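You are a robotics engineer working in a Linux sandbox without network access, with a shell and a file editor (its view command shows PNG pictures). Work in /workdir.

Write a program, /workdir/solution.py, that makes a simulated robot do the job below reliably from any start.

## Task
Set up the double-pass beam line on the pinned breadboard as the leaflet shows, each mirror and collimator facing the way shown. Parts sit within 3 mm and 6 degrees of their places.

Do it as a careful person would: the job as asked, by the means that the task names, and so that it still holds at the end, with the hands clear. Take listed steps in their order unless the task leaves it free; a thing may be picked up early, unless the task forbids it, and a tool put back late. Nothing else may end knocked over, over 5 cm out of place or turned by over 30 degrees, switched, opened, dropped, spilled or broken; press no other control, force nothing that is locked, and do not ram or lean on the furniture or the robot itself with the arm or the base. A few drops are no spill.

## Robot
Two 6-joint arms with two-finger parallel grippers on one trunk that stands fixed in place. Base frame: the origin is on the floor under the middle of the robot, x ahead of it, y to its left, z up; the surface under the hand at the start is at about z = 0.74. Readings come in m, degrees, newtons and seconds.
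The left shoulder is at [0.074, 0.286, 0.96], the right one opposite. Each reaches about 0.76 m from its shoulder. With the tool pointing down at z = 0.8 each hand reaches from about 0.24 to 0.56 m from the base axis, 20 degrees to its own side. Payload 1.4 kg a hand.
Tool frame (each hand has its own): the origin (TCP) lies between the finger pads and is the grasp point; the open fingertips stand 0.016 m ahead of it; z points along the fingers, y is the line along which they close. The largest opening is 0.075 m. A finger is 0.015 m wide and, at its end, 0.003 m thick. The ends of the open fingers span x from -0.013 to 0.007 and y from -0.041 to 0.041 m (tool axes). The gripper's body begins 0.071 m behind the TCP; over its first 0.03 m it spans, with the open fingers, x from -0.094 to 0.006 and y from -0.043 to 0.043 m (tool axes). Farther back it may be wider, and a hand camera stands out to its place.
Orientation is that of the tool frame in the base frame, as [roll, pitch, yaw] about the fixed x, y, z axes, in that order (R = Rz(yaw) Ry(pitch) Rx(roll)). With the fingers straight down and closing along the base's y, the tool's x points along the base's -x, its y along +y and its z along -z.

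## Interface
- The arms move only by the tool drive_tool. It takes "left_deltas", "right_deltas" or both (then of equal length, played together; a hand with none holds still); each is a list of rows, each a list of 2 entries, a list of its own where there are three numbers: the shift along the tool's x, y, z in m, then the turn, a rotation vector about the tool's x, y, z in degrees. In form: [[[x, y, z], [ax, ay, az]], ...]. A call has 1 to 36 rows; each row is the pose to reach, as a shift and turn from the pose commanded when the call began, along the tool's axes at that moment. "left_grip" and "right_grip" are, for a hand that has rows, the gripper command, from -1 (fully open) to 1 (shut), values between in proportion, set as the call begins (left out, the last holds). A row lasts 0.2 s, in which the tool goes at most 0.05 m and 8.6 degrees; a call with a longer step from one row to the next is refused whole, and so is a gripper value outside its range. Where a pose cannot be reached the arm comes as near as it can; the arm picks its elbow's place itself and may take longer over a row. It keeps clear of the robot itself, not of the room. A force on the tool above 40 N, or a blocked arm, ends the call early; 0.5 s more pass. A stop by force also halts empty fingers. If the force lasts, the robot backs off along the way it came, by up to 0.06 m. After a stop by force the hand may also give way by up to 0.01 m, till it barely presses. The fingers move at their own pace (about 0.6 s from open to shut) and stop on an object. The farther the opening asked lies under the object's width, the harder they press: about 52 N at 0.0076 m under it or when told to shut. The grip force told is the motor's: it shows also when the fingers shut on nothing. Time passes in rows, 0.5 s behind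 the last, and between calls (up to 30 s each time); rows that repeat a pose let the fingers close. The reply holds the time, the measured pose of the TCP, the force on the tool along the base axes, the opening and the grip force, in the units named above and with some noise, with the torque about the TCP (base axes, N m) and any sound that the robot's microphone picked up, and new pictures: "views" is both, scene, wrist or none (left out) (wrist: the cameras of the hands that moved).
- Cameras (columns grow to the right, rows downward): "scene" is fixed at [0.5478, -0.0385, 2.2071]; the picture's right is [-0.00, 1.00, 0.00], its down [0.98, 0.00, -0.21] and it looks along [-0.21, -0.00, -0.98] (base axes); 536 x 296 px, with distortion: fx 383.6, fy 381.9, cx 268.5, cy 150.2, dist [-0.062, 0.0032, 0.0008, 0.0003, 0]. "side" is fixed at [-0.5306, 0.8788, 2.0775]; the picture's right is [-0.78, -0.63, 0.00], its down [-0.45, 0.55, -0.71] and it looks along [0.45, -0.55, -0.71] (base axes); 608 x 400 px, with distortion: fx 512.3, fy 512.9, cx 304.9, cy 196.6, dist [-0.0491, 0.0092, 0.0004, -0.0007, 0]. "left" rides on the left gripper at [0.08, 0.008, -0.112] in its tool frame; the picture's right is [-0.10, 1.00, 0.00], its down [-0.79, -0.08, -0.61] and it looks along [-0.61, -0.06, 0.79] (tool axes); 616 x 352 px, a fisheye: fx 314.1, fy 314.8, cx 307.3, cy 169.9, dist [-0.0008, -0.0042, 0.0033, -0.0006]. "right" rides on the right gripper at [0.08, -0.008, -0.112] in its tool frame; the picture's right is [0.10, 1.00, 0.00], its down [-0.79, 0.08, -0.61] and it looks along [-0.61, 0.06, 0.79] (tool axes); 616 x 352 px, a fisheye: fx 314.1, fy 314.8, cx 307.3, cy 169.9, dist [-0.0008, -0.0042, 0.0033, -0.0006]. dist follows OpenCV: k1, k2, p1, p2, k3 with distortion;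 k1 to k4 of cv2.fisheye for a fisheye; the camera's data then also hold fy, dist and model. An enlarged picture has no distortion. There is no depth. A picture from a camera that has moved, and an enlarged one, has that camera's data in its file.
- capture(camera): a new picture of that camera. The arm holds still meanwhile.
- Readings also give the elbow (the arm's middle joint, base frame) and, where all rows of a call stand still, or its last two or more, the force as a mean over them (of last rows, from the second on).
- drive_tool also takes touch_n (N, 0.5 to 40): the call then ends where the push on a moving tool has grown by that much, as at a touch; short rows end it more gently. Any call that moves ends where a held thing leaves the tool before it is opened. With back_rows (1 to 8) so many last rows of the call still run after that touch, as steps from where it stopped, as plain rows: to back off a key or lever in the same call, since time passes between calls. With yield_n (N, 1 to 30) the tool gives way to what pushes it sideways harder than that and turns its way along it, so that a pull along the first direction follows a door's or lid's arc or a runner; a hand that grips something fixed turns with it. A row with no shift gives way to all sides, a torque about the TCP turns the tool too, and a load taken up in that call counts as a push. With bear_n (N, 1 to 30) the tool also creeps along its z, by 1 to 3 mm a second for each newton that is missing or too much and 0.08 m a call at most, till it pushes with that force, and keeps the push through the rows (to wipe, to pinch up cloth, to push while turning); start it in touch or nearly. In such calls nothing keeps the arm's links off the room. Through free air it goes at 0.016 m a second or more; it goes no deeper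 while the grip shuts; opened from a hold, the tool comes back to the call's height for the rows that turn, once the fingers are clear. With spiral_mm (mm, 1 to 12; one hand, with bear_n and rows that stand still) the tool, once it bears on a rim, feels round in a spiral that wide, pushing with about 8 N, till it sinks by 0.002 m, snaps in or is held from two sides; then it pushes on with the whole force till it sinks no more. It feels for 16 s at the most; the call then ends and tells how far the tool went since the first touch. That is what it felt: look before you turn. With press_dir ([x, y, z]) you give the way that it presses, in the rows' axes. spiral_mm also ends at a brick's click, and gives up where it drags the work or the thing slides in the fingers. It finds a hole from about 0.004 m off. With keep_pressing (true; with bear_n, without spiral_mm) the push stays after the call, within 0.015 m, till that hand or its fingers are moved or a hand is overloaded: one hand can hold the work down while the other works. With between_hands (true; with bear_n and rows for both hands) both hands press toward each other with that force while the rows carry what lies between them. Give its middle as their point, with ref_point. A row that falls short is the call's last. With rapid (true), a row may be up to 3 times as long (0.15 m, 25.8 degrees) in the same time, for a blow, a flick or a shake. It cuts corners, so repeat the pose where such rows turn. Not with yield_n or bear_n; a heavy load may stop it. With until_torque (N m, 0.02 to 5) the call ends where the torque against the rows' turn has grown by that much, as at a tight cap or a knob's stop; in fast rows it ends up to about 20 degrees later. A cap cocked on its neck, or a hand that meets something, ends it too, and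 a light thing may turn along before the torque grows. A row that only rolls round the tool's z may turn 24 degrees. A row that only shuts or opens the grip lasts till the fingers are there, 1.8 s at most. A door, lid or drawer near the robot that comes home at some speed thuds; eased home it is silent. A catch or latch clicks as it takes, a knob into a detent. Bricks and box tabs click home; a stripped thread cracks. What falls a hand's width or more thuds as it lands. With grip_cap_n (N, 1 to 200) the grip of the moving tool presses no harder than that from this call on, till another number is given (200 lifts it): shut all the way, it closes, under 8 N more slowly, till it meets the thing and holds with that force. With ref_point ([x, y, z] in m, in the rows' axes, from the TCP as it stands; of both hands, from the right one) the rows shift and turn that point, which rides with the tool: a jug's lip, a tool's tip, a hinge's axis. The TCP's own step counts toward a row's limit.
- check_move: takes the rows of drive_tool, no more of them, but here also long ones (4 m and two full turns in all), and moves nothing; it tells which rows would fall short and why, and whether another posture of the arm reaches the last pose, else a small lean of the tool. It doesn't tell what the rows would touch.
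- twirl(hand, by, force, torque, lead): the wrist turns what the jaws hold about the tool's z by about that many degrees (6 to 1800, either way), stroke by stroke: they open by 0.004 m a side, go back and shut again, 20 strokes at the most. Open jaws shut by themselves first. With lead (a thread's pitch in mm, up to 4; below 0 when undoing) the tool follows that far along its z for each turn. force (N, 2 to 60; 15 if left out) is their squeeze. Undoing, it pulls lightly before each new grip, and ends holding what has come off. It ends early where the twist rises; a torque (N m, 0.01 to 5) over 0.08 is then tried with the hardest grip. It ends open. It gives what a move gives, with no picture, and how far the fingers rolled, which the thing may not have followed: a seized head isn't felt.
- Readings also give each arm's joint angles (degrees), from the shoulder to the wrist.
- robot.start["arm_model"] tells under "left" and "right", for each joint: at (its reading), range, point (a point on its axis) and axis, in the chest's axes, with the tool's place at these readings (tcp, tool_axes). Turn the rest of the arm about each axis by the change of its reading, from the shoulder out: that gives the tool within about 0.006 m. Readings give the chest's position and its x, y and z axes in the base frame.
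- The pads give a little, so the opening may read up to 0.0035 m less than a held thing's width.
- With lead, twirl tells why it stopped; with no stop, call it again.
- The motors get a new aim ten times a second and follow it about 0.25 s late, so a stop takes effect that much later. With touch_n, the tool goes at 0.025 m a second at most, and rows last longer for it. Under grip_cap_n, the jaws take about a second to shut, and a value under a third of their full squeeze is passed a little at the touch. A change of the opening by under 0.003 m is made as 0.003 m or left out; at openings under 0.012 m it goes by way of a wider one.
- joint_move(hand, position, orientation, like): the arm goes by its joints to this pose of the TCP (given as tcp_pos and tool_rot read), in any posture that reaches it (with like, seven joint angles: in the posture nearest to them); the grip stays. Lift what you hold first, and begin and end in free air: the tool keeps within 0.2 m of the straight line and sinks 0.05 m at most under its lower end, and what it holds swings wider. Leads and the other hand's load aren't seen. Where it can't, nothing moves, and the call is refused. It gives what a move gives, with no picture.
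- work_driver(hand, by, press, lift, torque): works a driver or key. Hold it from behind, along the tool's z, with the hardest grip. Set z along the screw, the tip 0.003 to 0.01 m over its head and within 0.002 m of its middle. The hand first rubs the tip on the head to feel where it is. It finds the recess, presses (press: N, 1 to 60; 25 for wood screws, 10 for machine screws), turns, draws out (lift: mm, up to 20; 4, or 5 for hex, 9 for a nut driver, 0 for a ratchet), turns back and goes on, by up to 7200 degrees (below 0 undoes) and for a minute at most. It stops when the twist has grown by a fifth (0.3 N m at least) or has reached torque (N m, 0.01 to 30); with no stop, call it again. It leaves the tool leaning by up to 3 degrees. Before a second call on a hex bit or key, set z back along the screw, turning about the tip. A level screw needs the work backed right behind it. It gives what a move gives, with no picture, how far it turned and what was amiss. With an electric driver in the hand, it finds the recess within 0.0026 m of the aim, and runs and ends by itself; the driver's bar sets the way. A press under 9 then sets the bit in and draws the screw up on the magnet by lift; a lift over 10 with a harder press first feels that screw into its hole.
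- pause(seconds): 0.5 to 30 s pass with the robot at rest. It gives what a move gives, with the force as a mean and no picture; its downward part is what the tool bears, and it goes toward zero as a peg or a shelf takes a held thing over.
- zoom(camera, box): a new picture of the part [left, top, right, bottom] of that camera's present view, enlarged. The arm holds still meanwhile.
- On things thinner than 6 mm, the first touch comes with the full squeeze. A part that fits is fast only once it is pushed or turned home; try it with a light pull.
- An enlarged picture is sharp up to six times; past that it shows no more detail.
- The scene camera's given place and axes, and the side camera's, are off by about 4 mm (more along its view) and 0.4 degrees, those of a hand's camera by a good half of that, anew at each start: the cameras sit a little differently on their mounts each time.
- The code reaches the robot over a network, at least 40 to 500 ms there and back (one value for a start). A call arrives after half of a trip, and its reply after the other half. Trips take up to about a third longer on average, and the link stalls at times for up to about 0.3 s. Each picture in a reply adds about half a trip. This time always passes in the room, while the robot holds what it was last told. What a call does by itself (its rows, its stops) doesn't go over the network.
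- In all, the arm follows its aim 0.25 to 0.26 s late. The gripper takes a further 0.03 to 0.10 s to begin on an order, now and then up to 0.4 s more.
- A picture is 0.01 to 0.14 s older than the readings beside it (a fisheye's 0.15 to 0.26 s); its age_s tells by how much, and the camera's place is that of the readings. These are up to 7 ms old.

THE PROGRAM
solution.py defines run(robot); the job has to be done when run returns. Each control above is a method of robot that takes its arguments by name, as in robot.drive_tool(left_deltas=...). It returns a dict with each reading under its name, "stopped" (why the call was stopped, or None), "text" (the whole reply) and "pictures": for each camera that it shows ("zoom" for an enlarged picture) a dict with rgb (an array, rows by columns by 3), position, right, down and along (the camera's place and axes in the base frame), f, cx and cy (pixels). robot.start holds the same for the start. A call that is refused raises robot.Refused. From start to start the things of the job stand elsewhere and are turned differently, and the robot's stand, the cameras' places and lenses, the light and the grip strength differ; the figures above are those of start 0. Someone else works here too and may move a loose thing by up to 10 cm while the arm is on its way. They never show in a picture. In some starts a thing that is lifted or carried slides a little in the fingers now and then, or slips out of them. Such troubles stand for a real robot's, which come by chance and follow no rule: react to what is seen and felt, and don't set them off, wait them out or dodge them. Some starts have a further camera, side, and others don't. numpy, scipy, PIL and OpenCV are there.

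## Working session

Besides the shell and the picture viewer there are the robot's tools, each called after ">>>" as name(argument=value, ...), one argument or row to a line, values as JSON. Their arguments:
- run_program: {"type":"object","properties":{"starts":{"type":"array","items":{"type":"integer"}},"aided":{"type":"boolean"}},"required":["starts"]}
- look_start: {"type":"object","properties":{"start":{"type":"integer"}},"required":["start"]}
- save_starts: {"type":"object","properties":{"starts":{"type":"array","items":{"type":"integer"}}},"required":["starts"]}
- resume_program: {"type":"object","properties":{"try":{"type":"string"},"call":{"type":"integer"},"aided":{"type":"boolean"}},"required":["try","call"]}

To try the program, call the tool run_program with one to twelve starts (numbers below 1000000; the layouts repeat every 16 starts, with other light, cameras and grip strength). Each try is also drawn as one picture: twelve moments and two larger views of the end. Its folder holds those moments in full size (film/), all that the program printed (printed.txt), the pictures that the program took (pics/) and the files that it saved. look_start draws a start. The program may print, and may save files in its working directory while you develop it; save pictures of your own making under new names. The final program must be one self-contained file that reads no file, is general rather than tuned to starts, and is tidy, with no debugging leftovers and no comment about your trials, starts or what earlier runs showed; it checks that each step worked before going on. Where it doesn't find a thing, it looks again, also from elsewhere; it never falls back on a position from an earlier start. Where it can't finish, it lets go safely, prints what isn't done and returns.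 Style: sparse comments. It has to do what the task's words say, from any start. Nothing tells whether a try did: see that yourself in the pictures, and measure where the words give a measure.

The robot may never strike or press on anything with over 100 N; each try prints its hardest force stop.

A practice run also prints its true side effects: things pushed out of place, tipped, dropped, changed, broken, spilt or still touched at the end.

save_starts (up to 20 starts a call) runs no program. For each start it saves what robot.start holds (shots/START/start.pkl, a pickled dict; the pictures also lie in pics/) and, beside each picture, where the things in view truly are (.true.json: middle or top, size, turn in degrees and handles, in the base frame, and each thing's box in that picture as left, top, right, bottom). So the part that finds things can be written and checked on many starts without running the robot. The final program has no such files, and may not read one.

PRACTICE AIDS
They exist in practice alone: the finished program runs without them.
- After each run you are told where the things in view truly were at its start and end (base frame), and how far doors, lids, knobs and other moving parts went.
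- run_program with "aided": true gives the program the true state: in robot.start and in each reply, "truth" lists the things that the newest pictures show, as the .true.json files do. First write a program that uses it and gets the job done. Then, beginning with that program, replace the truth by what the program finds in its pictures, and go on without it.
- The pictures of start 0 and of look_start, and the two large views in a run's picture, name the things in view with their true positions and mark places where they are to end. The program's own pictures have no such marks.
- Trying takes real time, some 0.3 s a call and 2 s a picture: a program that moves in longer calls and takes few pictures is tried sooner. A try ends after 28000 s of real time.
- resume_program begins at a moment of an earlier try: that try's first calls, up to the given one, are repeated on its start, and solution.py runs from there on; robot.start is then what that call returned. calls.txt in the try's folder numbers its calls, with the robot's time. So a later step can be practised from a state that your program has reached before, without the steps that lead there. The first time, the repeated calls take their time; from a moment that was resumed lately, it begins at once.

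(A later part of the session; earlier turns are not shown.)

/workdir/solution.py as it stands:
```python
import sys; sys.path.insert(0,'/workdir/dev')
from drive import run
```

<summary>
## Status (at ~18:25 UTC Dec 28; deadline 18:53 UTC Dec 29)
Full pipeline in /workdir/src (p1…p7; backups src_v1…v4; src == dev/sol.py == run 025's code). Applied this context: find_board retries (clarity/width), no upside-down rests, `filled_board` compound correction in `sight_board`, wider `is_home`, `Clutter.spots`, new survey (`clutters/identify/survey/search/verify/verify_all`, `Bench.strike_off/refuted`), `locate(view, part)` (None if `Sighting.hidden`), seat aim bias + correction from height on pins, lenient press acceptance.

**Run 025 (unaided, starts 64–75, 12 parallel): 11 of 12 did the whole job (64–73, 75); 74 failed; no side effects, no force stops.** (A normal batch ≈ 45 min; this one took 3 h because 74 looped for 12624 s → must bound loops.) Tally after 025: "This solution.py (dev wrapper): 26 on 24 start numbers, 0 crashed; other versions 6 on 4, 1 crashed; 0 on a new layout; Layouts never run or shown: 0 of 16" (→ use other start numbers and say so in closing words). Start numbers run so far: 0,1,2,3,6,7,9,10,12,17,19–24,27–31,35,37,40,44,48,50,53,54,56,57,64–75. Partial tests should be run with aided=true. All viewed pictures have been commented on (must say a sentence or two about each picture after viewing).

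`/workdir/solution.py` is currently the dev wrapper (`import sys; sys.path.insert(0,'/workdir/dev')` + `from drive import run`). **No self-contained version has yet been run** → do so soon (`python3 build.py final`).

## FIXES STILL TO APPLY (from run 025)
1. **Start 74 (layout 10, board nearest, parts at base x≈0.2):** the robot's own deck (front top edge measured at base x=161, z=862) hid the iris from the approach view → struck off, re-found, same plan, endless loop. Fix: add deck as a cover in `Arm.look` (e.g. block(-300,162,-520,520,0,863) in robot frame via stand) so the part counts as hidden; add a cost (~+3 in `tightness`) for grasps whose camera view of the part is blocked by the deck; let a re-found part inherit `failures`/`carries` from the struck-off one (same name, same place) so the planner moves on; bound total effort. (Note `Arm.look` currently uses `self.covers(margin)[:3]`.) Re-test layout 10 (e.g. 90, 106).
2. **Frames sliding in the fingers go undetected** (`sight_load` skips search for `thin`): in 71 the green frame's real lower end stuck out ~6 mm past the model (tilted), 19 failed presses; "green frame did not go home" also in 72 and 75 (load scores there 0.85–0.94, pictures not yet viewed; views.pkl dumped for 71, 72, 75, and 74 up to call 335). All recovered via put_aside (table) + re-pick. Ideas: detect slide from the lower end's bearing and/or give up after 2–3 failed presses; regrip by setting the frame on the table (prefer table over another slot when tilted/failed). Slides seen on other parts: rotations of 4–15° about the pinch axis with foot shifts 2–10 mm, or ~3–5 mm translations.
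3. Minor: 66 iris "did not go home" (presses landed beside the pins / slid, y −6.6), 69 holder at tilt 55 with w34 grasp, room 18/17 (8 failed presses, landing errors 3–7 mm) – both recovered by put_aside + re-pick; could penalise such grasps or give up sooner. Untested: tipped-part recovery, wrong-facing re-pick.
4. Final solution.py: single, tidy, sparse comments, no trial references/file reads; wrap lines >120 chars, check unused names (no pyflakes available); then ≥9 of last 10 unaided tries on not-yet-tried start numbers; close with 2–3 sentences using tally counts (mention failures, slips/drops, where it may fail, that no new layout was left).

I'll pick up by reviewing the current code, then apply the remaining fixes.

```bash
cd /workdir && wc -l src/* && cat build.py && cat src/p1*.py src/p2*.py
```

```text
  205 src/p1_geom.py
  297 src/p2_models.py
  307 src/p3_arm.py
  181 src/p4a_vision.py
  158 src/p4b_find.py
  243 src/p5_plan.py
  169 src/p6_job.py
  333 src/p7_work.py
 1893 total
import sys,glob
src=''.join(open(f).read() for f in sorted(glob.glob('/workdir/src/p*.py')))
open('/workdir/dev/sol.py','w').write(src)
if 'final' in sys.argv: open('/workdir/solution.py','w').write(src)
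"""Sets up the double-pass beam line on the pinned breadboard.

Lengths are in mm, angles in degrees. The world frame is the board's: its origin lies in the
middle of the board's top, x points away from the robot and y to the robot's left.
"""
from collections import namedtuple
from contextlib import suppress
from functools import cache, cached_property
from itertools import product

import cv2
import numpy as np
from scipy.spatial import ConvexHull, KDTree
from scipy.spatial.transform import Rotation

RAD = np.pi / 180
TABLE = -12.0


class Trouble(Exception):
    """A step did not work."""


# ---------------------------------------------------------------- geometry

def pose(R=np.eye(3), p=(0, 0, 0)):
    T = np.eye(4)
    T[:3, :3], T[:3, 3] = R, p
    return T


def shift(x=0, y=0, z=0):
    return pose(p=(x, y, z))


def turn(axis, angle):
    """Turn about x, y or z; takes arrays of angles too."""
    a = np.asarray(angle) * RAD
    i, j = {'x': (1, 2), 'y': (2, 0), 'z': (0, 1)}[axis]
    T = np.tile(np.eye(4), a.shape + (1, 1))
    T[..., i, i] = T[..., j, j] = np.cos(a)
    T[..., j, i] = np.sin(a)
    T[..., i, j] = -np.sin(a)
    return T


inv = np.linalg.inv


def apply(T, P):
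    return np.asarray(P, float) @ T[:3, :3].T + T[:3, 3]


def apply_each(poses, P):
    return P @ poses[:, :3, :3].transpose(0, 2, 1) + poses[:, None, :3, 3]


def twist(x):
    return pose(Rotation.from_rotvec(x[3:], degrees=True).as_matrix(), x[:3])


def untwist(T):
    return np.concatenate([T[..., :3, 3], Rotation.from_matrix(T[..., :3, :3]).as_rotvec(degrees=True)], -1)


def norm(v):
    return np.linalg.norm(v, axis=-1)


def unit(v):
    return v / (norm(v)[..., None] + 1e-12)


def heading(T):
    return np.arctan2(T[1, 0], T[0, 0]) / RAD


def turned(T, angle):
    """A pose turned on the spot about the vertical."""
    return pose(turn('z', angle)[:3, :3] @ T[:3, :3], T[:3, 3])


def spread(*sigmas):
    return np.diag(np.square(np.array(sigmas, float)))


def thin_out(points, gap):
    return points[np.unique(np.round(points / gap), axis=0, return_index=True)[1]]


def tool_down(yaw=0, lean=0, roll=0):
    return turn('z', yaw) @ turn('y', -lean) @ turn('x', roll) @ turn('y', 180)


def block(x0, x1, y0, y1, z0, z1, corner=0, bevel=0):
    levels = [(z0, 0), (z1 - bevel, 0), (z1, bevel)] if bevel else [(z0, 0), (z1, 0)]
    points = []
    for z, k in levels:
        c = corner + 0.41 * k if corner else k
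        for x, sx in ((x0, 1), (x1, -1)):
            for y, sy in ((min(y0, y1), 1), (max(y0, y1), -1)):
                points += [(x + sx * c, y + sy * k, z), (x + sx * k, y + sy * c, z)]
    return np.unique(np.array(points, float), axis=0)


def ring(axis, level, u, v, radius, n=24):
    t = np.arange(n) * 2 * np.pi / n
    return np.insert(np.c_[u + radius * np.cos(t), v + radius * np.sin(t)], axis, level, axis=1)


def rod(axis, start, end, u, v, radius, n=24):
    return np.vstack([ring(axis, level, u, v, radius, n) for level in (start, end)])


def disc(axis, level, u, v, radius, facing):
    return ring(axis, level, u, v, radius), np.eye(3)[axis] * facing


class Body:
    """Convex solids, with discs and lines drawn on them."""
    OUTLINE, CREASE, LINE, RED_LINE = range(4)

    def __init__(self, solids, discs=(), lines=(), step=1.2):
        self.hulls = [ConvexHull(points) for points in solids]
        self.planes = [np.unique(hull.equations.round(6), axis=0) for hull in self.hulls]
        self.corners = np.vstack(solids)
        self.centre = (self.corners.min(0) + self.corners.max(0)) / 2
        self.radius = norm(self.corners - self.centre).max()
        self.discs, self.lines, self.step = discs, lines, step

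    @cached_property
    def edges(self):
        """Points along all edges: place, direction, the normals on both sides, kind."""
        found, up = [], np.array([0, 0, 1.0])
        for hull in self.hulls:
            normals = hull.equations[:, :3]
            for f, (triangle, others) in enumerate(zip(hull.simplices, hull.neighbors)):
                for m, g in enumerate(others):
                    cos = normals[f] @ normals[g]
                    if g > f and cos < 0.9999:
                        a, b = hull.points[np.delete(triangle, m)]
                        found.append((a, b, normals[f], normals[g], self.CREASE if cos < 0.85 else self.OUTLINE))
        for points, normal in self.discs:
            found += [(a, b, normal, normal, self.CREASE) for a, b in zip(points, np.roll(points, 1, 0))]
        found += [(np.r_[a, 0.0], np.r_[b, 0.0], up, up, kind) for a, b, kind in self.lines]
        rows = []
        for a, b, *rest in found:
            n = max(1, round(norm(b - a) / self.step))
            if norm(b - a) > 0.5:
                rows += [(a + (b - a) * (k + 0.5) / n, unit(b - a), *rest) for k in range(n)]
        return [np.array(column) for column in zip(*rows)]

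    @cached_property
    def skin(self):
        """Points about 3 mm apart all over the surface."""
        points = []
        for hull in self.hulls:
            for a, b, c in hull.points[hull.simplices]:
                n = int(max(norm(b - a), norm(c - a), norm(c - b)) / 3) + 1
                points += [a + ((b - a) * i + (c - a) * j) / n for i in range(n + 1) for j in range(n + 1 - i)]
        return thin_out(np.array(points), 2.5)

    def distance(self, P):
        """A lower bound of the points' distance, negative inside."""
        return np.min([(P @ planes[:, :3].T + planes[:, 3]).max(-1) for planes in self.planes], 0)

    def crossings(self, P, Q, grow=0.0):
        """For each solid, where the lines from P (0) to Q (1) enter and leave it."""
        for planes in self.planes:
            a = P @ planes[:, :3].T + planes[:, 3] - grow
            b = Q @ planes[:, :3].T + planes[:, 3] - grow
            t = a / (a - b + 1e-12)
            enter = np.where(a > 0, np.where(b > 0, 2, t), 0).max(-1)
            yield enter, np.where((a <= 0) & (b > 0), t, 1).min(-1)

    def blocks(self, P, Q, grow=0.0):
        """Which of the lines from P to Q pass through the body."""
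        D = Q - P
        t = np.clip(((self.centre - P) * D).sum(1) / ((D * D).sum(1) + 1e-9), 0, 1)
        near = np.flatnonzero(norm(P + t[:, None] * D - self.centre) < self.radius + 2 * max(grow, 0))
        hit = np.zeros(len(P), bool)
        if len(near):
            for enter, leave in self.crossings(P[near], Q if Q.ndim == 1 else Q[near], grow):
                hit[near] |= enter < leave
        return hit

    def seen_edges(self, eye):
        P, D, left, right, kind = self.edges
        ray = unit(eye - P)
        a, b = (ray * left).sum(1), (ray * right).sum(1)
        outline = (a > 0.08) != (b > 0.08)
        k = np.flatnonzero(outline | ((kind != self.OUTLINE) & (a > 0.15) & (b > 0.15)))
        k = k[~self.blocks(P[k], eye, -0.15)]
        return P[k], D[k], np.where(outline[k], self.OUTLINE, kind[k])


def hidden(P, eye, covers):
    """Which points are hidden from the eye by covers, given as (body, pose, margin)."""
    out = np.zeros(len(P), bool)
    for body, T, margin in covers:
        back = inv(T)
        out |= body.blocks(apply(back, P), apply(back, eye), margin)
    return out


# ---------------------------------------------------------------- the hand, the bench and the parts

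def finger_piece(*levels):
    return np.array([(x, y, z) for z, far, thick in levels for x in (7.5, far) for y in (0, thick)], float)


FINGER_PIECES = [finger_piece((16, -5, 2.5), (-12, -31, 6.5)),
                 finger_piece((-12, -31, 6.5), (-34, -54, 15.5)),
                 finger_piece((-34, -54, 15.5), (-45, -94, 20), (-55, -94, 24), (-71, -94, 24))]
FINGERS = {side: Body([piece * (1, side, 1) for piece in FINGER_PIECES]) for side in (1, -1)}
PALM = Body([block(-94, 9, -52, 52, -101, -68), block(-80, -8, -36, 36, -200, -101)])
CAMERA = Body([apply(shift(86, 0, -128) @ turn('y', -37.6), block(-13, 13, -23, 23, -13, 13)),
               block(-14, 80, -16, 16, -140, -120)])
LIMBS = [Body([block(-45, 45, -45, 45, -45, 300)]), Body([block(-45, 280, -45, 45, -35, 105)]),
         Body([block(-45, 110, -45, 45, -60, 60)])]


def hand_bodies(opening):
    return [(FINGERS[side], shift(y=side * opening / 2)) for side in (1, -1)] + [(PALM, np.eye(4))]


@cache
def hand_points(opening):
    points = [apply(T, np.vstack([body.corners, thin_out(body.skin, 20)]))
              for body, T in hand_bodies(opening) + [(CAMERA, np.eye(4))]]
    return np.vstack(points)


# The leaflet's plan: what stands where, and how it is turned.
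FAR_ROW = ['input collimator', 'isolator', 'holder', 'splitter', 'modulator', 'holder', 'holder', 'iris', 'end mirror']
STATIONS = [(name, shift(43, 168 - 42 * k) @ turn('z', -90)) for k, name in enumerate(FAR_ROW)] + [
    ('folding mirror', shift(-43, 42) @ turn('z', -90)), ('holder', shift(-43, -21) @ turn('z', -90)),
    ('shutter', shift(-43, -84) @ turn('z', -90)), ('output collimator', shift(-43, -168) @ turn('z', 90))]
PINNED = len(STATIONS)
HOLDER_OF = {'red frame': 2, 'blue frame': 5, 'yellow frame': 6, 'green frame': 10}
STATIONS += [(name, STATIONS[k][1] @ shift(z=8)) for name, k in HOLDER_OF.items()]
BEAM = [((43, 166), (43, -166)), ((-43, 40), (-43, -166)), ((40, 42), (-40, 42))]
PIN_HEIGHT, POST_HEIGHT, RACK_FLOOR = 7.4, 26.0, -6.0


def board_lines():
    lines = [(a, b, Body.RED_LINE) for a, b in BEAM]
    for _, T in STATIONS[:PINNED]:
        x, y = T[:2, 3]
        for s in (1, -1):
            lines.append(((x - 26, y + s * 12.86), (x + 26, y + s * 12.86), Body.LINE))
            lines.append(((x + s * 27.86, y - 11), (x + s * 27.86, y + 11), Body.LINE))
    return lines


BOARD = Body([block(-79, 79, -194, 194, TABLE, 0)], lines=board_lines(), step=3.5)
# Kept clear of: the bench, the board with its pins, the things at both ends of the bench, the wall.
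FIXTURES = Body([block(-2000, 2000, -2000, 2000, -500, TABLE), block(-79, 79, -194, 194, TABLE, PIN_HEIGHT),
                 block(0, 140, 385, 1200, TABLE, 45), block(-260, 0, 405, 1200, TABLE, 5),
                 block(170, 600, 440, 1200, TABLE, 300), block(-260, 460, -1500, -380, TABLE, 97),
                 block(400, 900, -2000, 2000, TABLE, 2000)])
# The robot's deck and shoulders in its own frame, with the room that it keeps round them.
TRUNK = Body([block(-300, 168, -520, 520, 0, 875)] + [rod(2, 0, 1100, 60, y, 85, 8) for y in (-300, 0, 300)])
LEAFLET_SLOPE = 28
LEAFLET_PICTURES = [[(-193, 27), (-10, 27), (-10, 102), (-193, 102)], [(192, 62), (36, 26), (7, 68), (165, 102)]]


HUES = {'red': 359, 'orange': 28, 'gold': 39, 'yellow': 49, 'green': 136, 'teal': 188, 'blue': 223, 'purple': 265}
PAINTS = [*HUES, 'black', 'metal']


def on_board(point, margin=0):
    return abs(point[0]) < 79 + margin and abs(point[1]) < 194 + margin


def leaflet_stand(half_width):
    return Body([np.array([(x, y, z) for y in (-half_width, half_width)
                           for x, z in ((0, 0), (140, 265), (200, 265), (200, 0))], float)])


BASE = block(-11.8, 11.8, -26.8, 26.8, 0.4, 7.9)


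class Kind:
    """A kind of part: its painted solids, and the pairs of faces (direction, from, to) it can be held by."""

    def __init__(self, solids, discs, pinches, twofold=True, base=True, step=1.2):
        if base:
            solids = solids + [(BASE, 'metal')]
            discs = discs + [disc(2, 8, 0, s * 21.5, 2.35, 1) for s in (1, -1)]
        self.body = Body([points for points, _ in solids], discs, step=step)
        self.paints, self.pinches, self.twofold = [paint for _, paint in solids], pinches, twofold

    @cached_property
    def spots(self):
        """Points on the painted faces, their normals and their paints."""
        found = []
        for hull, planes, paint in zip(self.body.hulls, self.body.planes, self.paints):
            P = thin_out(Body([hull.points]).skin, 3.5)
            heights = P @ planes[:, :3].T + planes[:, 3]
            N = planes[heights.argmax(1), :3]
            edge = ((heights > -0.9) & (N @ planes[:, :3].T < 0.8)).any(1)
            keep = ~edge & (self.body.distance(P + N) > 0) & (paint is not None)
            for points, _ in self.body.discs:
                keep &= norm(P - points.mean(0)) > norm(points[0] - points.mean(0)) + 1
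            found += [(p, n, PAINTS.index(paint)) for p, n in zip(P[keep], N[keep])]
        return [np.array(column) for column in zip(*found)]

    @cached_property
    def rests(self):
        """The poses in which it can lie on a level top, upright first."""
        corners = self.body.corners
        centre = np.average([hull.points.mean(0) for hull in self.body.hulls], 0, [h.volume for h in self.body.hulls])
        found = [np.eye(4)]
        for plane in np.unique(ConvexHull(corners).equations.round(3), axis=0):
            T = shift(z=-plane[3]) @ pose(Rotation.align_vectors([(0, 0, -1)], [plane[:3]])[0].as_matrix())
            P = apply(T, corners)
            edges = ConvexHull(P[P[:, 2] < 0.4, :2]).equations
            stable = (edges @ np.r_[apply(T, centre)[:2], 1]).max() < -1 and T[2, 2] > -0.8
            if stable and all(T[2, :3] @ other[2, :3] < 0.97 for other in found):
                found.append(T)
        return found

    @cached_property
    def reversed_edges(self):
        return KDTree(apply(turn('z', 180), self.body.edges[0]))

    def seen_spots(self, eye):
        P, N, paints = self.spots
        k = np.flatnonzero((unit(eye - P) * N).sum(1) > 0.25)
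        k = k[~self.body.blocks(P[k], eye, -0.15)]
        return P[k], paints[k]

    @cache
    def grasps(self, rest):
        """Tool poses in the part's frame that suit this rest and the upright one, the widths held, and costs."""
        grid = np.arange(-50.0, 51)
        x, z = np.meshgrid(grid, grid)
        inside = np.minimum(np.minimum(7.5 - x, 16 - z), (x + 5 + 0.93 * (16 - z)) * 0.73)
        pad, bulk = np.float32([(inside > (0 if rest else 2)) & (z > -14), inside > -3])
        depth = bulk * np.float32(1 + np.maximum(2 - z, 0) ** 2 / 30)

        def headroom(T, width):
            return apply(T, hand_points(round(width)))[:, 2].min() + T[2, 0] * x + T[2, 2] * z

        found = []
        for direction, low, high, price in self.pinches:
            A, width = turn('z', direction - 90) @ shift(0, (low + high) / 2, 25), high - low
            P, Q = (apply(A, np.stack([x, 0 * x + y, z], -1)) for y in (-50, 50))
            spans = list(self.body.crossings(P, Q))
            front = np.max([np.where(a < b, 50 - 100 * a, -50) for a, b in spans], 0) - width / 2
            back = np.max([np.where(a < b, 100 * b - 50, -50) for a, b in spans], 0) - width / 2
            maps = np.float32([(abs(front) < 0.35) & (abs(back) < 0.35), np.maximum(front, back) > 0.5,
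                               np.maximum(front, back) > -width / 2])
            for yaw, lean in product((0, 180), range(-175, 181, 5)):
                R = tool_down(yaw, lean)
                if (self.rests[rest] @ A @ R)[2, 2] > -0.35:
                    continue
                M = R[:3:2, :3:2]
                face, knobs, matter = (cv2.warpAffine(m, np.c_[M, 50 - M @ (50, 50)], (101, 101),
                                                      flags=cv2.INTER_LINEAR | cv2.WARP_INVERSE_MAP) for m in maps)
                area, struck, covered = (cv2.filter2D(m, -1, k, borderType=cv2.BORDER_CONSTANT)
                                         for m, k in ((face, pad), (knobs, bulk), (matter, depth)))
                cost = 2 * (1 - np.minimum(area, 160) / 160) ** 2 + covered / 900 + 0.004 * abs(x)
                if abs(lean) < 70:
                    cost += 0.12 * np.maximum(16 - headroom(A @ R, width), 0)
                floored = headroom(self.rests[rest] @ A @ R, width + 16) < 1
                cost[(struck > 0.5) | (area < 20) | (covered > 1200) | floored] = np.inf
                i = np.unravel_index(cost.argmin(), cost.shape)
                if np.isfinite(cost[i]):
                    found.append((A @ R @ shift(x[i], 0, z[i]), width, cost[i] + price))
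        return [np.array(column) for column in zip(*found)] or [np.zeros((0, 4, 4)), np.zeros(0), np.zeros(0)]


HOUSING = (-6.9, 6.9, -15, 15, 9.3, 45.9, 1.5, 0.9)


def both_faces(level, height, radius):
    return [disc(0, s * (level + 0.2), 0, height, radius, s) for s in (1, -1)]


def square_pinches(x, y, price=0.2):
    return [(0, -x, x, 0), (90, -y, y, price)]


def collimator(paint):
    return Kind([(block(*HOUSING), paint), (rod(0, -16.2, -6.9, 0, 30, 4, 12), None),
                 (rod(0, -19.9, -16.2, 0, 30, 2.7, 12), None)], [disc(0, 7.1, 0, 30, 4.8, 1)],
                square_pinches(6.9, 15), False)


def mirror(paint, angle):
    solids = [(block(-4, 5, -14, 14, 8, 46, 2, 1.3), paint), (rod(0, -5.45, -4, 0, 30, 10.4, 32), None)]
    solids += [(rod(0, 5, 15.8, -9 * s, 30 + 11 * s, 4, 10), None) for s in (1, -1)]
    return Kind([(apply(turn('z', angle), points), colour) for points, colour in solids], [],
                [(angle, -5.45, 5, 0.6), (angle + 90, -14, 14, 0)], False)


def posts(foot, top):
    back = np.vstack([block(-6.9, 6.9, 13.3, 17.05, foot, top - 3), block(-6.9, 6.9, 14.5, 17.05, foot, top)])
    jaw = np.vstack([block(3.35, 6.9, 9.35, 13.3, foot, top - 3), block(4.5, 6.9, 9.35, 13.3, foot, top)])
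    return [back * (1, s, 1) for s in (1, -1)] + [jaw * (k, s, 1) for s in (1, -1) for k in (1, -1)]


def frame(paint, surround=()):
    outline = [(11.4, 0), (12.9, 1.5), (12.9, 43.7), (8.9, 47.7)]
    plate = np.array([(x, s * y, z) for x in (-2.95, 2.95) for s in (1, -1) for y, z in outline])
    return Kind([(plate, paint)] + [(points, None) for points in surround], both_faces(2.95, 22, 7.3),
                square_pinches(2.95, 12.9, 0.5), base=False, step=1.2 if surround else 0.6)


KINDS = {
    'input collimator': collimator('teal'),
    'output collimator': collimator('blue'),
    'end mirror': mirror('red', 0),
    'folding mirror': mirror('metal', 225),
    'shutter': Kind([(block(*HOUSING), 'orange')], both_faces(6.9, 30, 3.5), square_pinches(6.9, 15)),
    'modulator': Kind([(block(-11.9, 11.9, -15, 15, 8, 44, 1.4, 0.8), 'purple'), (rod(2, 44, 51.5, 0, 0, 3.4, 12), None)],
                      both_faces(11.9, 30, 2), square_pinches(11.9, 15)),
    'isolator': Kind([(rod(0, -13.8, 13.8, 0, 29.8, 13.95, 32), 'gold'),
                      (block(-10.8, 10.8, -11.6, 11.6, 8.4, 20.3, 1), 'black')],
                     both_faces(13.8, 29.8, 2.5), square_pinches(13.8, 14, 0.5)),
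    'splitter': Kind([(block(-11.8, 11.8, -14.5, 14.5, 40.1, 44.9, 1.2), 'metal'),
                      (block(-9.9, 9.9, -9.9, 9.9, 20.4, 40.1, 0.3), None),
                      (block(-11.7, 11.7, -14.5, 14.5, 8.8, 20.4, 1.3), 'black')], [], square_pinches(11.8, 14.5)),
    'iris': Kind([(rod(0, -3.7, 3.7, 0, 29.8, 14.8, 32), 'black'), (block(-3.7, 3.7, -5.9, 5.9, 8.4, 17, 0.8), 'black'),
                  (rod(2, 42, 53.8, 0, 0, 1.5, 8), None)], both_faces(3.7, 29.8, 8.4), square_pinches(3.7, 14.8, 1.5)),
    'holder': Kind([(points, 'black') for points in posts(8, 34)], [], square_pinches(6.9, 17.05)),
    **{name: frame(name.split()[0]) for name in HOLDER_OF},
}


@cache
def filled_board(stations):
    solids = [apply(T, hull.points) for name, T in (STATIONS[k] for k in stations) for hull in KINDS[name].body.hulls]
    return Body(solids + [BOARD.corners], lines=BOARD.lines, step=BOARD.step)


RACK_POSTS = Body(posts(0, 16))
# A frame together with the slot that it stands in, by the height of its foot.
SLOTTED = {(name, level): frame(name.split()[0], surround) for name in HOLDER_OF for level, surround in (
    (RACK_FLOOR, posts(0, 16)), (8, posts(0, POST_HEIGHT) + [BASE - (0, 0, 8)]))}


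class Part:
    def __init__(self, name, T, score=1.0):
        self.name, self.kind, self.T, self.score = name, KINDS[name], T, score
        self.station, self.carries, self.failures = None, 0, []

    @property
    def middle(self):
        return apply(self.T, self.kind.body.centre)

    def dislike(self, arm, grasp):
        """A cost for grasps like those that have failed."""
        return sum(1 + 1.5 * (other is arm) for other, tried in self.failures if tried[:3, 2] @ grasp[:3, 2] > 0.97)

    @property
    def rest(self):
        return int(np.argmax([rest[2, :3] @ self.T[2, :3] for rest in self.kind.rests]))

    @property
    def grasps(self):
        return self.kind.grasps(self.rest)

    @property
    def with_slot(self):
        """How it looks together with the slot that it stands in; None if it stands in none."""
        return SLOTTED.get((self.name, round(self.settled[2, 3]))) if self.T[2, 2] > 0.95 else None

    @property
    def settled(self):
        """The nearest pose in which it rests on the bench, on the board or in a slot."""
        rest = self.kind.rests[self.rest]
        T = self.T @ inv(rest)
        top, slot = (0, 8) if on_board(self.middle) else (TABLE, RACK_FLOOR)
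        slotted = self.name in HOLDER_OF and not self.rest and T[2, 3] > (top + slot) / 2
        return shift(*T[:2, 3], slot if slotted else top) @ turn('z', heading(T)) @ rest


class Load:
    """A part in the fingers; hold is its pose in the tool's frame, anchor the one it had since it last slid."""

    def __init__(self, part, hold, grasp, width):
        self.part, self.source, self.width, self.score = part, part.T, width, 0.6
        # The pads centre the part and set it square to them.
        self.hold = self.anchor = twist(untwist(hold @ grasp) * (1, 0, 1, 0, 1, 0)) @ inv(grasp)

    @property
    def points(self):
        return apply(self.hold, self.part.kind.body.corners)

    @property
    def foot(self):
        return self.hold[:3, 3]


def is_home(T, goal):
    off = untwist(inv(goal) @ T)
    return norm(off[:2]) < 3.2 and -4 < off[2] < 2.5 and norm(off[3:]) < 4.5
```

```bash
cd /workdir && cat src/p3*.py
```

```text
# ---------------------------------------------------------------- the arms

UPPER_ARM, FOREARM, FOREARM_RISE, WRIST = 264.0, 245.0, 60.0, 74.0
TOOL = pose([[0, 0, 1], [0, 1, 0], [-1, 0, 0]], (166.3, 0, -44))
JOINT_LOW = np.array([-110, -45, 2, -88, 20, -118.0])
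JOINT_HIGH = np.array([110, 118, 170, 88, 160, 118.0])
LINK_MASSES = [(1, 1.4, (0, 0, 132)), (2, 1.0, (122, 0, 30)), (3, 0.45, (37, 0, 0)), (4, 0.35, (0, 0, 0)),
               (5, 0.7, (76, 0, -19))]
FINGERTIP = (0, 0, 16.0)
# Fine moves use the shoulder and two wrist joints alone. Three joints bear the arm's weight.
STEERED, LOADED = np.array([[0, 1, 0, 1, 1, 0], [0, 1, 1, 1, 0, 0]], bool)
# How far the steered joints give under a load, per N and per mm that a degree moves it.
COMPLIANCE = np.array([0, 0.041, 0, 0.18, 0.18, 0])
# Calibration: joint offsets, sag per N m, gear play, the camera's mount, the arm's stand.
CAL_START = np.r_[np.zeros(6), 0, 0.04, 0.1, 0.3, 0.3, 0.3, -0.26, -0.07, -0.05, -0.05, -0.15, -0.1, np.zeros(12)]
CAL_SPREAD = np.r_[[2.5] * 6, 0.01, 0.05, 0.1, 0.3, 0.4, 0.4, [0.1] * 6, 2.5, 2.5, 2.5, 0.25, 0.25, 0.25,
                   40, 40, 8, 0.7, 0.7, 3]


def links(side, q):
    """The frames after each joint, in the robot's frame."""
    q = np.asarray(q, float)
    steps = [shift(60, 300 * side, 960) @ turn('z', -side * q[..., 0]),
             shift(20) @ turn('y', q[..., 1]),
             shift(z=UPPER_ARM) @ turn('y', q[..., 2] - 90),
             shift(FOREARM, 0, FOREARM_RISE) @ turn('y', q[..., 3]),
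             shift(WRIST) @ turn('z', side * (q[..., 4] - 90)),
             turn('x', -side * q[..., 5])]
    for k in range(1, 6):
        steps[k] = steps[k - 1] @ steps[k]
    return steps


def forward(side, q):
    return links(side, q)[5] @ TOOL


def backward(side, T):
    """Joint angles for tool poses, and how much further the arm could stretch."""
    x, z = T[..., :3, 0], T[..., :3, 2]
    w = (T @ inv(TOOL))[..., :3, 3] - (60, 300 * side, 960)
    out = unit(w * (1, 1, 0))
    across = np.cross((0, 0, 1), out)
    sideways = (z * across).sum(-1)
    ahead = unit(z - sideways[..., None] * across)
    w = w - 20 * out - WRIST * ahead
    r, h = (w * out).sum(-1), w[..., 2]
    d, fore = np.hypot(r, h), np.hypot(FOREARM, FOREARM_RISE)
    shoulder = np.pi / 2 - np.arctan2(h, r) - np.arccos(
        np.clip((UPPER_ARM ** 2 + d * d - fore ** 2) / (2 * UPPER_ARM * d), -1, 1))
    elbow = np.arctan2(FOREARM_RISE, FOREARM) + np.arccos(
        np.clip((d * d - UPPER_ARM ** 2 - fore ** 2) / (2 * UPPER_ARM * fore), -1, 1))
    pitch = np.arctan2(-ahead[..., 2], (ahead * out).sum(-1))
    x0 = np.cross(across, ahead)
    q = [-side * np.arctan2(out[..., 1], out[..., 0]), shoulder, elbow, pitch - shoulder - elbow + np.pi / 2,
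         np.pi / 2 + side * np.arcsin(np.clip(sideways, -1, 1)),
         -side * np.arctan2((x * np.cross(z, x0)).sum(-1), (x * x0).sum(-1))]
    return np.stack(q, -1) / RAD, UPPER_ARM + fore - d


def gravity_torque(side, q):
    frames = links(side, q)
    axes = [0 * frames[0][..., :3, 2]] + [F[..., :3, 1] for F in frames[1:4]] + [
        side * frames[4][..., :3, 2], -side * frames[5][..., :3, 0]]
    torque = np.zeros(np.shape(q))
    for k, mass, place in LINK_MASSES:
        centre = (frames[k] @ np.r_[place, 1.0])[..., :3]
        for j in range(1, k + 1):
            lever = (centre - frames[j][..., :3, 3]) / 1000
            torque[..., j] += (axes[j] * np.cross(lever, (0, 0, -9.81 * mass))).sum(-1)
    return torque


def picture_pose(picture):
    u, _, vt = np.linalg.svd(np.array([picture['right'], picture['down'], picture['along']], float).T)
    return pose(u @ vt, np.array(picture['position']) * 1000)


class Arm:
    """One arm, steered joint by joint so that the joints' friction can be allowed for."""

    def __init__(self, robot, name, stand):
        self.robot, self.name, self.stand, self.load = robot, name, stand, None
        self.side = 1 if name == 'left' else -1
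        self.cal, self.cal_cov, self.sightings = CAL_START.copy(), np.diag(CAL_SPREAD ** 2), []
        # How far the command must lead a joint that moves up (first row) or down.
        self.lead = np.array([[0.65, 1.4, 0.8, 1.2, 1.15, 0.9], [-0.65, -2.3, -1.0, -1.1, -1.15, -0.9]])
        self.ways = np.eye(6)[STEERED]
        self.lens = robot.start['pictures'][name]
        self.mount = inv(self.read_pose(robot.start)) @ picture_pose(self.lens)
        self.command, self.stopped, self.blocked = backward(self.side, self.read_pose(robot.start))[0], False, False
        self.take(robot.start)

    def read_pose(self, reply):
        R = Rotation.from_euler('xyz', reply[self.name + '_tool_rot'], degrees=True).as_matrix()
        return pose(R, np.array(reply[self.name + '_tcp_pos']) * 1000)

    def take(self, reply):
        """Notes a reply; the joint angles and the tool's pose, both rounded, refine each other."""
        self.opening, self.angles = reply[self.name + '_width'] * 1000, reply[self.name + '_joint angles']
        q, steps = np.delete(self.angles, 2), np.vstack([np.zeros(6), 0.01 * np.eye(6)])
        off = untwist(inv(self.read_pose(reply)) @ forward(self.side, q + steps)) * (0.4, 0.4, 0.4, 0.8, 0.8, 0.8)
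        J = (off[1:] - off[0]) / 0.01
        self.read = q - np.linalg.solve(J @ J.T + np.eye(6), J @ off[0])
        self.strain = np.tanh((self.command - self.read) / 0.4)

    @property
    def q(self):
        return self.read + self.cal[12:18] * self.strain

    def tool(self, q=None, cal=None):
        """Where the tool truly is at these joint angles."""
        q, cal = self.q if q is None else q, self.cal if cal is None else cal
        true = q + cal[:6] + cal[6:12] * gravity_torque(self.side, q)
        return twist(cal[24:]) @ self.stand @ forward(self.side, true)

    @property
    def eye(self):
        return self.mount @ twist(self.cal[18:24])

    def solve(self, T):
        """Joint angles that truly bring the tool to T, and the room left to the arm's limits."""
        true, stretch = backward(self.side, inv(twist(self.cal[24:]) @ self.stand) @ T)
        q = true - self.cal[:6]
        for _ in range(2):
            q = true - self.cal[:6] - self.cal[6:12] * gravity_torque(self.side, q)
        return q, np.minimum(self.room(q), stretch)

    @staticmethod
    def room(q):
        bend = (q[..., 2] * RAD - np.arctan2(FOREARM_RISE, FOREARM)).clip(0)
        stretch = (UPPER_ARM + np.hypot(FOREARM, FOREARM_RISE)) * (1 - np.cos(bend / 2))
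        return np.minimum(stretch, 1.5 * np.minimum(q - JOINT_LOW, JOINT_HIGH - q).min(-1))

    def board_errors(self, cal, sightings):
        read, strain, seen = (np.array([s[k] for s in sightings]) for k in range(3))
        return untwist(self.tool(read + cal[12:18] * strain, cal) @ self.mount @ twist(cal[18:24]) @ seen)

    def board_slopes(self, sightings):
        errors = self.board_errors(self.cal, sightings)
        steps = np.eye(len(self.cal)) * 1e-3
        return errors, np.stack([self.board_errors(self.cal + s, sightings) - errors for s in steps], -1) / 1e-3

    def board_doubt(self):
        """Covariance of the board's pose as this arm would see it now."""
        J = self.board_slopes([(self.read, self.strain, inv(self.tool() @ self.eye))])[1][0]
        return J @ self.cal_cov @ J.T + J[:, :6] @ J[:, :6].T * 0.15 ** 2

    def learn(self, seen, cov):
        """Calibrates the arm anew with one more sighting of the board (its pose in the camera's frame)."""
        self.sightings.append((self.read, self.strain, seen, cov))
        for _ in range(3):
            errors, J = self.board_slopes(self.sightings)
            noise = np.array([s[3] for s in self.sightings]) + J[..., :6] @ J[..., :6].transpose(0, 2, 1) * 0.05 ** 2
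            W = inv(noise + spread(0.2, 0.2, 0.2, 0.03, 0.03, 0.03))
            misfit = np.einsum('ni,nij,nj->n', errors, W, errors)
            W /= (1 + misfit / max(20, 3 * np.median(misfit)))[:, None, None]
            JW = J.transpose(0, 2, 1) @ W
            self.cal_cov = inv((JW @ J).sum(0) + np.diag(CAL_SPREAD ** -2))
            pull = (JW @ errors[..., None]).sum(0)[:, 0] + (self.cal - CAL_START) / CAL_SPREAD ** 2
            self.cal = self.cal - self.cal_cov @ pull

    def call(self, control, **arguments):
        try:
            reply = getattr(self.robot, control)(**arguments)
        except self.robot.Refused as refusal:
            raise Trouble(f'a move of the {self.name} arm was refused: {refusal}')
        return reply

    def jump(self, q):
        """An absolute move in free air; afterwards the commanded pose is known."""
        T = forward(self.side, q)
        reply = self.call('joint_move', hand=self.name, position=(T[:3, 3] / 1000).tolist(), like=list(self.angles),
                          orientation=Rotation.from_matrix(T[:3, :3]).as_euler('xyz', degrees=True).tolist())
        self.command, self.stopped = np.array(q, float), False
        self.take(reply)

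    def rows_needed(self, start, end, length, angle):
        poses = forward(self.side, np.linspace(start, end, 9))
        steps = 8 * untwist(inv(poses[:-1]) @ poses[1:])
        return int(max(norm(steps[:, :3]).max() / length, norm(steps[:, 3:]).max() / angle)) + 1

    def send(self, commands, opening=None):
        rows = [self.command]
        for q in np.clip(commands, JOINT_LOW + 0.3, JOINT_HIGH - 0.3):
            rows += list(np.linspace(rows[-1], q, self.rows_needed(rows[-1], q, 48, 8.2) + 1)[1:])
        grip = {} if opening is None else {self.name + '_grip': float(np.clip(1 - opening / 37.5, -1, 1))}
        for first in range(1, len(rows), 36):
            batch = np.array(rows[first:first + 36])
            deltas = untwist(inv(forward(self.side, self.command)) @ forward(self.side, batch))
            deltas = [[(d[:3] / 1000).tolist(), d[3:].tolist()] for d in deltas]
            reply = self.call('drive_tool', **{self.name + '_deltas': deltas}, **grip)
            self.command = batch[-1]
            self.take(reply)
            if reply['stopped'] or 'out of reach' in reply['text']:
                self.command, self.stopped = self.read, True
                raise Trouble(f'the {self.name} arm was stopped: {reply["stopped"] or "out of reach"}')

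    def follow(self, path, opening=None, gain=0.0):
        """Moves through joint angles, a row each. A joint's command leads it, and slackens at the end.
        With a gain, the leads are corrected by where the joints came to rest."""
        commands, last, lead, way = [], self.q, self.command - self.q, np.zeros(6)
        for q in path:
            way = np.where(abs(q - last) > 0.004, np.sign(q - last), way)
            new = np.where(way == 0, lead, np.where(way > 0, *self.lead))
            if np.any(new != lead):
                commands.append(last + new)
            commands.append(q + new)
            last, lead = q, new
        slack = np.where(way == 0, lead, np.where(LOADED, self.lead.mean(0), 0.75 * lead))
        self.send(commands + [commands[-1]] * 3 + [last + slack], opening)
        self.blocked = abs(self.q - last).max() > 1.8
        if not self.blocked:
            self.lead -= gain * np.clip(self.q - last, -1, 1) * [way > 0, way < 0]
            self.lead = np.clip(self.lead, [[0.2], [-4]], [[3], [-0.2]])

    def glide(self, path, joints=STEERED, gain=0.0):
        """A fine move. The parked elbow gives a little as the shoulder turns; by how much is learnt."""
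        start = self.q
        self.follow(np.where(joints, path, start), gain=gain)
        change = self.q - start
        if gain and abs(change[1]) > 3 and not self.blocked:
            self.ways[0, 2] += 0.3 * (np.clip(change[2] / change[1], -0.1, 0.1) - self.ways[0, 2])

    def line(self, start, end, pace=1.0):
        """A smooth joint-space path."""
        n = max(self.rows_needed(start, end, 28 * pace, 5 * pace) + 1, 4)
        return list(start + (end - start) * (0.5 - 0.5 * np.cos(np.pi * np.arange(1, n + 1) / n))[:, None])

    def steer(self, q, point, goal, count=3):
        """Joint angles near these that bring a point of the tool to the goal by a fine move."""
        ways = self.ways[:count]
        for _ in range(4):
            here, *moved = apply_each(self.tool(np.vstack([q, q + 0.1 * ways])), np.array([point]))[:, 0]
            q = q + np.linalg.lstsq((moved - here).T / 0.1, goal - here, rcond=0.06)[0] @ ways
        return q

    def above(self, q, height, point=FINGERTIP):
        return self.steer(q, point, apply(self.tool(q), point) + (0, 0, height), 2)

    def swung(self, q, height, point):
        """Joint angles that hold the point higher by the shoulder alone, on an arc."""
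        step = 0.5 * self.ways[0]
        return q + step * height / (apply(self.tool(q + step), point)[2] - apply(self.tool(q), point)[2])

    def lower(self, q, height, point=FINGERTIP):
        """Goes to above these joint angles and brings a point of the tool straight down to its place there."""
        self.follow(self.line(self.q, self.above(q, height, point)), gain=0.25)
        self.reach(point, apply(self.tool(q), point))

    def reach(self, point, goal):
        self.glide(self.line(self.q, self.steer(self.q, point, goal), 0.35), gain=0.5)

    def home_in(self, point, goal, tolerance, height=0):
        """Nudges the steered joints until the point is at the goal, or a swing of that height short of it."""
        for attempt in range(10):
            q = self.swung(self.steer(self.q, point, goal), height, point)
            off = abs(q - self.q) > np.multiply(tolerance, 1 + attempt / 8) @ np.eye(6)[STEERED]
            if not off[STEERED].any() or self.blocked or abs(q - self.q).max() > 4:
                break
            self.glide(self.line(self.q, q), off & STEERED, 0.35)
        return not off[STEERED].any()

    def shake(self, point, goal, force):
        """Takes a point to a goal and pushes it down. The wrist circles meanwhile, which undoes its friction."""
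        q = self.steer(self.q, point, goal)
        here, *moved = apply_each(self.tool(np.vstack([q, q + np.eye(6)])), np.array([point]))[:, 0, 2]
        change = np.where(STEERED, q - self.q, 0) + force * COMPLIANCE * (here - moved)
        start = self.eased()
        start[1], start[5] = self.q[1] + self.lead[0, 1], self.q[5]
        k = np.arange(1, 27)[:, None]
        circles = np.hstack([0 * k] * 3 + [1.8 * np.cos(k * np.pi / 3), 1.8 * np.sin(k * np.pi / 3), 1.5 * np.sin(k * np.pi / 4)])
        self.send(start + change * np.minimum(k / 13, 1) + circles * np.clip(np.minimum(k / 2, (25 - k) / 3), 0, 1))

    def eased(self):
        """A command under which the steered joints rest where they are, pushing on nothing."""
        return np.where(STEERED, self.q + self.lead.mean(0), self.command)

    def rise(self, height):
        self.glide(self.line(self.q, self.above(self.q, height), 0.4))

    def holds(self, width):
        return max(width - 4.5, 1.5) < self.opening < width + 2

    def grip(self, opening):
        self.send([self.command] * 2, opening)

    def look(self, size, point=None, margin=1.5):
        """An enlarged picture, size px wide, round a point or else ahead of the fingers."""
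        camera, lens = self.tool() @ self.eye, self.lens
        shape = np.array(lens['rgb'].shape[1::-1])
        centre = np.array([lens['cx'], 0])
        if point is not None:
            ray = unit(apply(inv(camera), point))
            centre = (lens['cx'], lens['cy']) + lens['f'] * np.arccos(ray[2]) * unit(ray[:2])
        corner = np.clip(centre - size / 2, 0, shape - size).round().astype(int)
        picture = self.robot.zoom(camera=self.name, box=[*corner.tolist(), *(corner + size).tolist()])
        margin += 1.5 * np.sqrt(self.cal_cov[18:21, 18:21].diagonal().max())
        return View(picture['pictures']['zoom'], camera, self.covers(margin)[:3])

    def covers(self, margin):
        T = self.tool()
        limbs = zip(LIMBS, T @ inv(forward(self.side, self.q)) @ np.array(links(self.side, self.q)[1:4]))
        return [(body, T @ at, margin) for body, at in hand_bodies(self.opening) + [(CAMERA, np.eye(4))]] + [
            (body, at, margin) for body, at in limbs]
```

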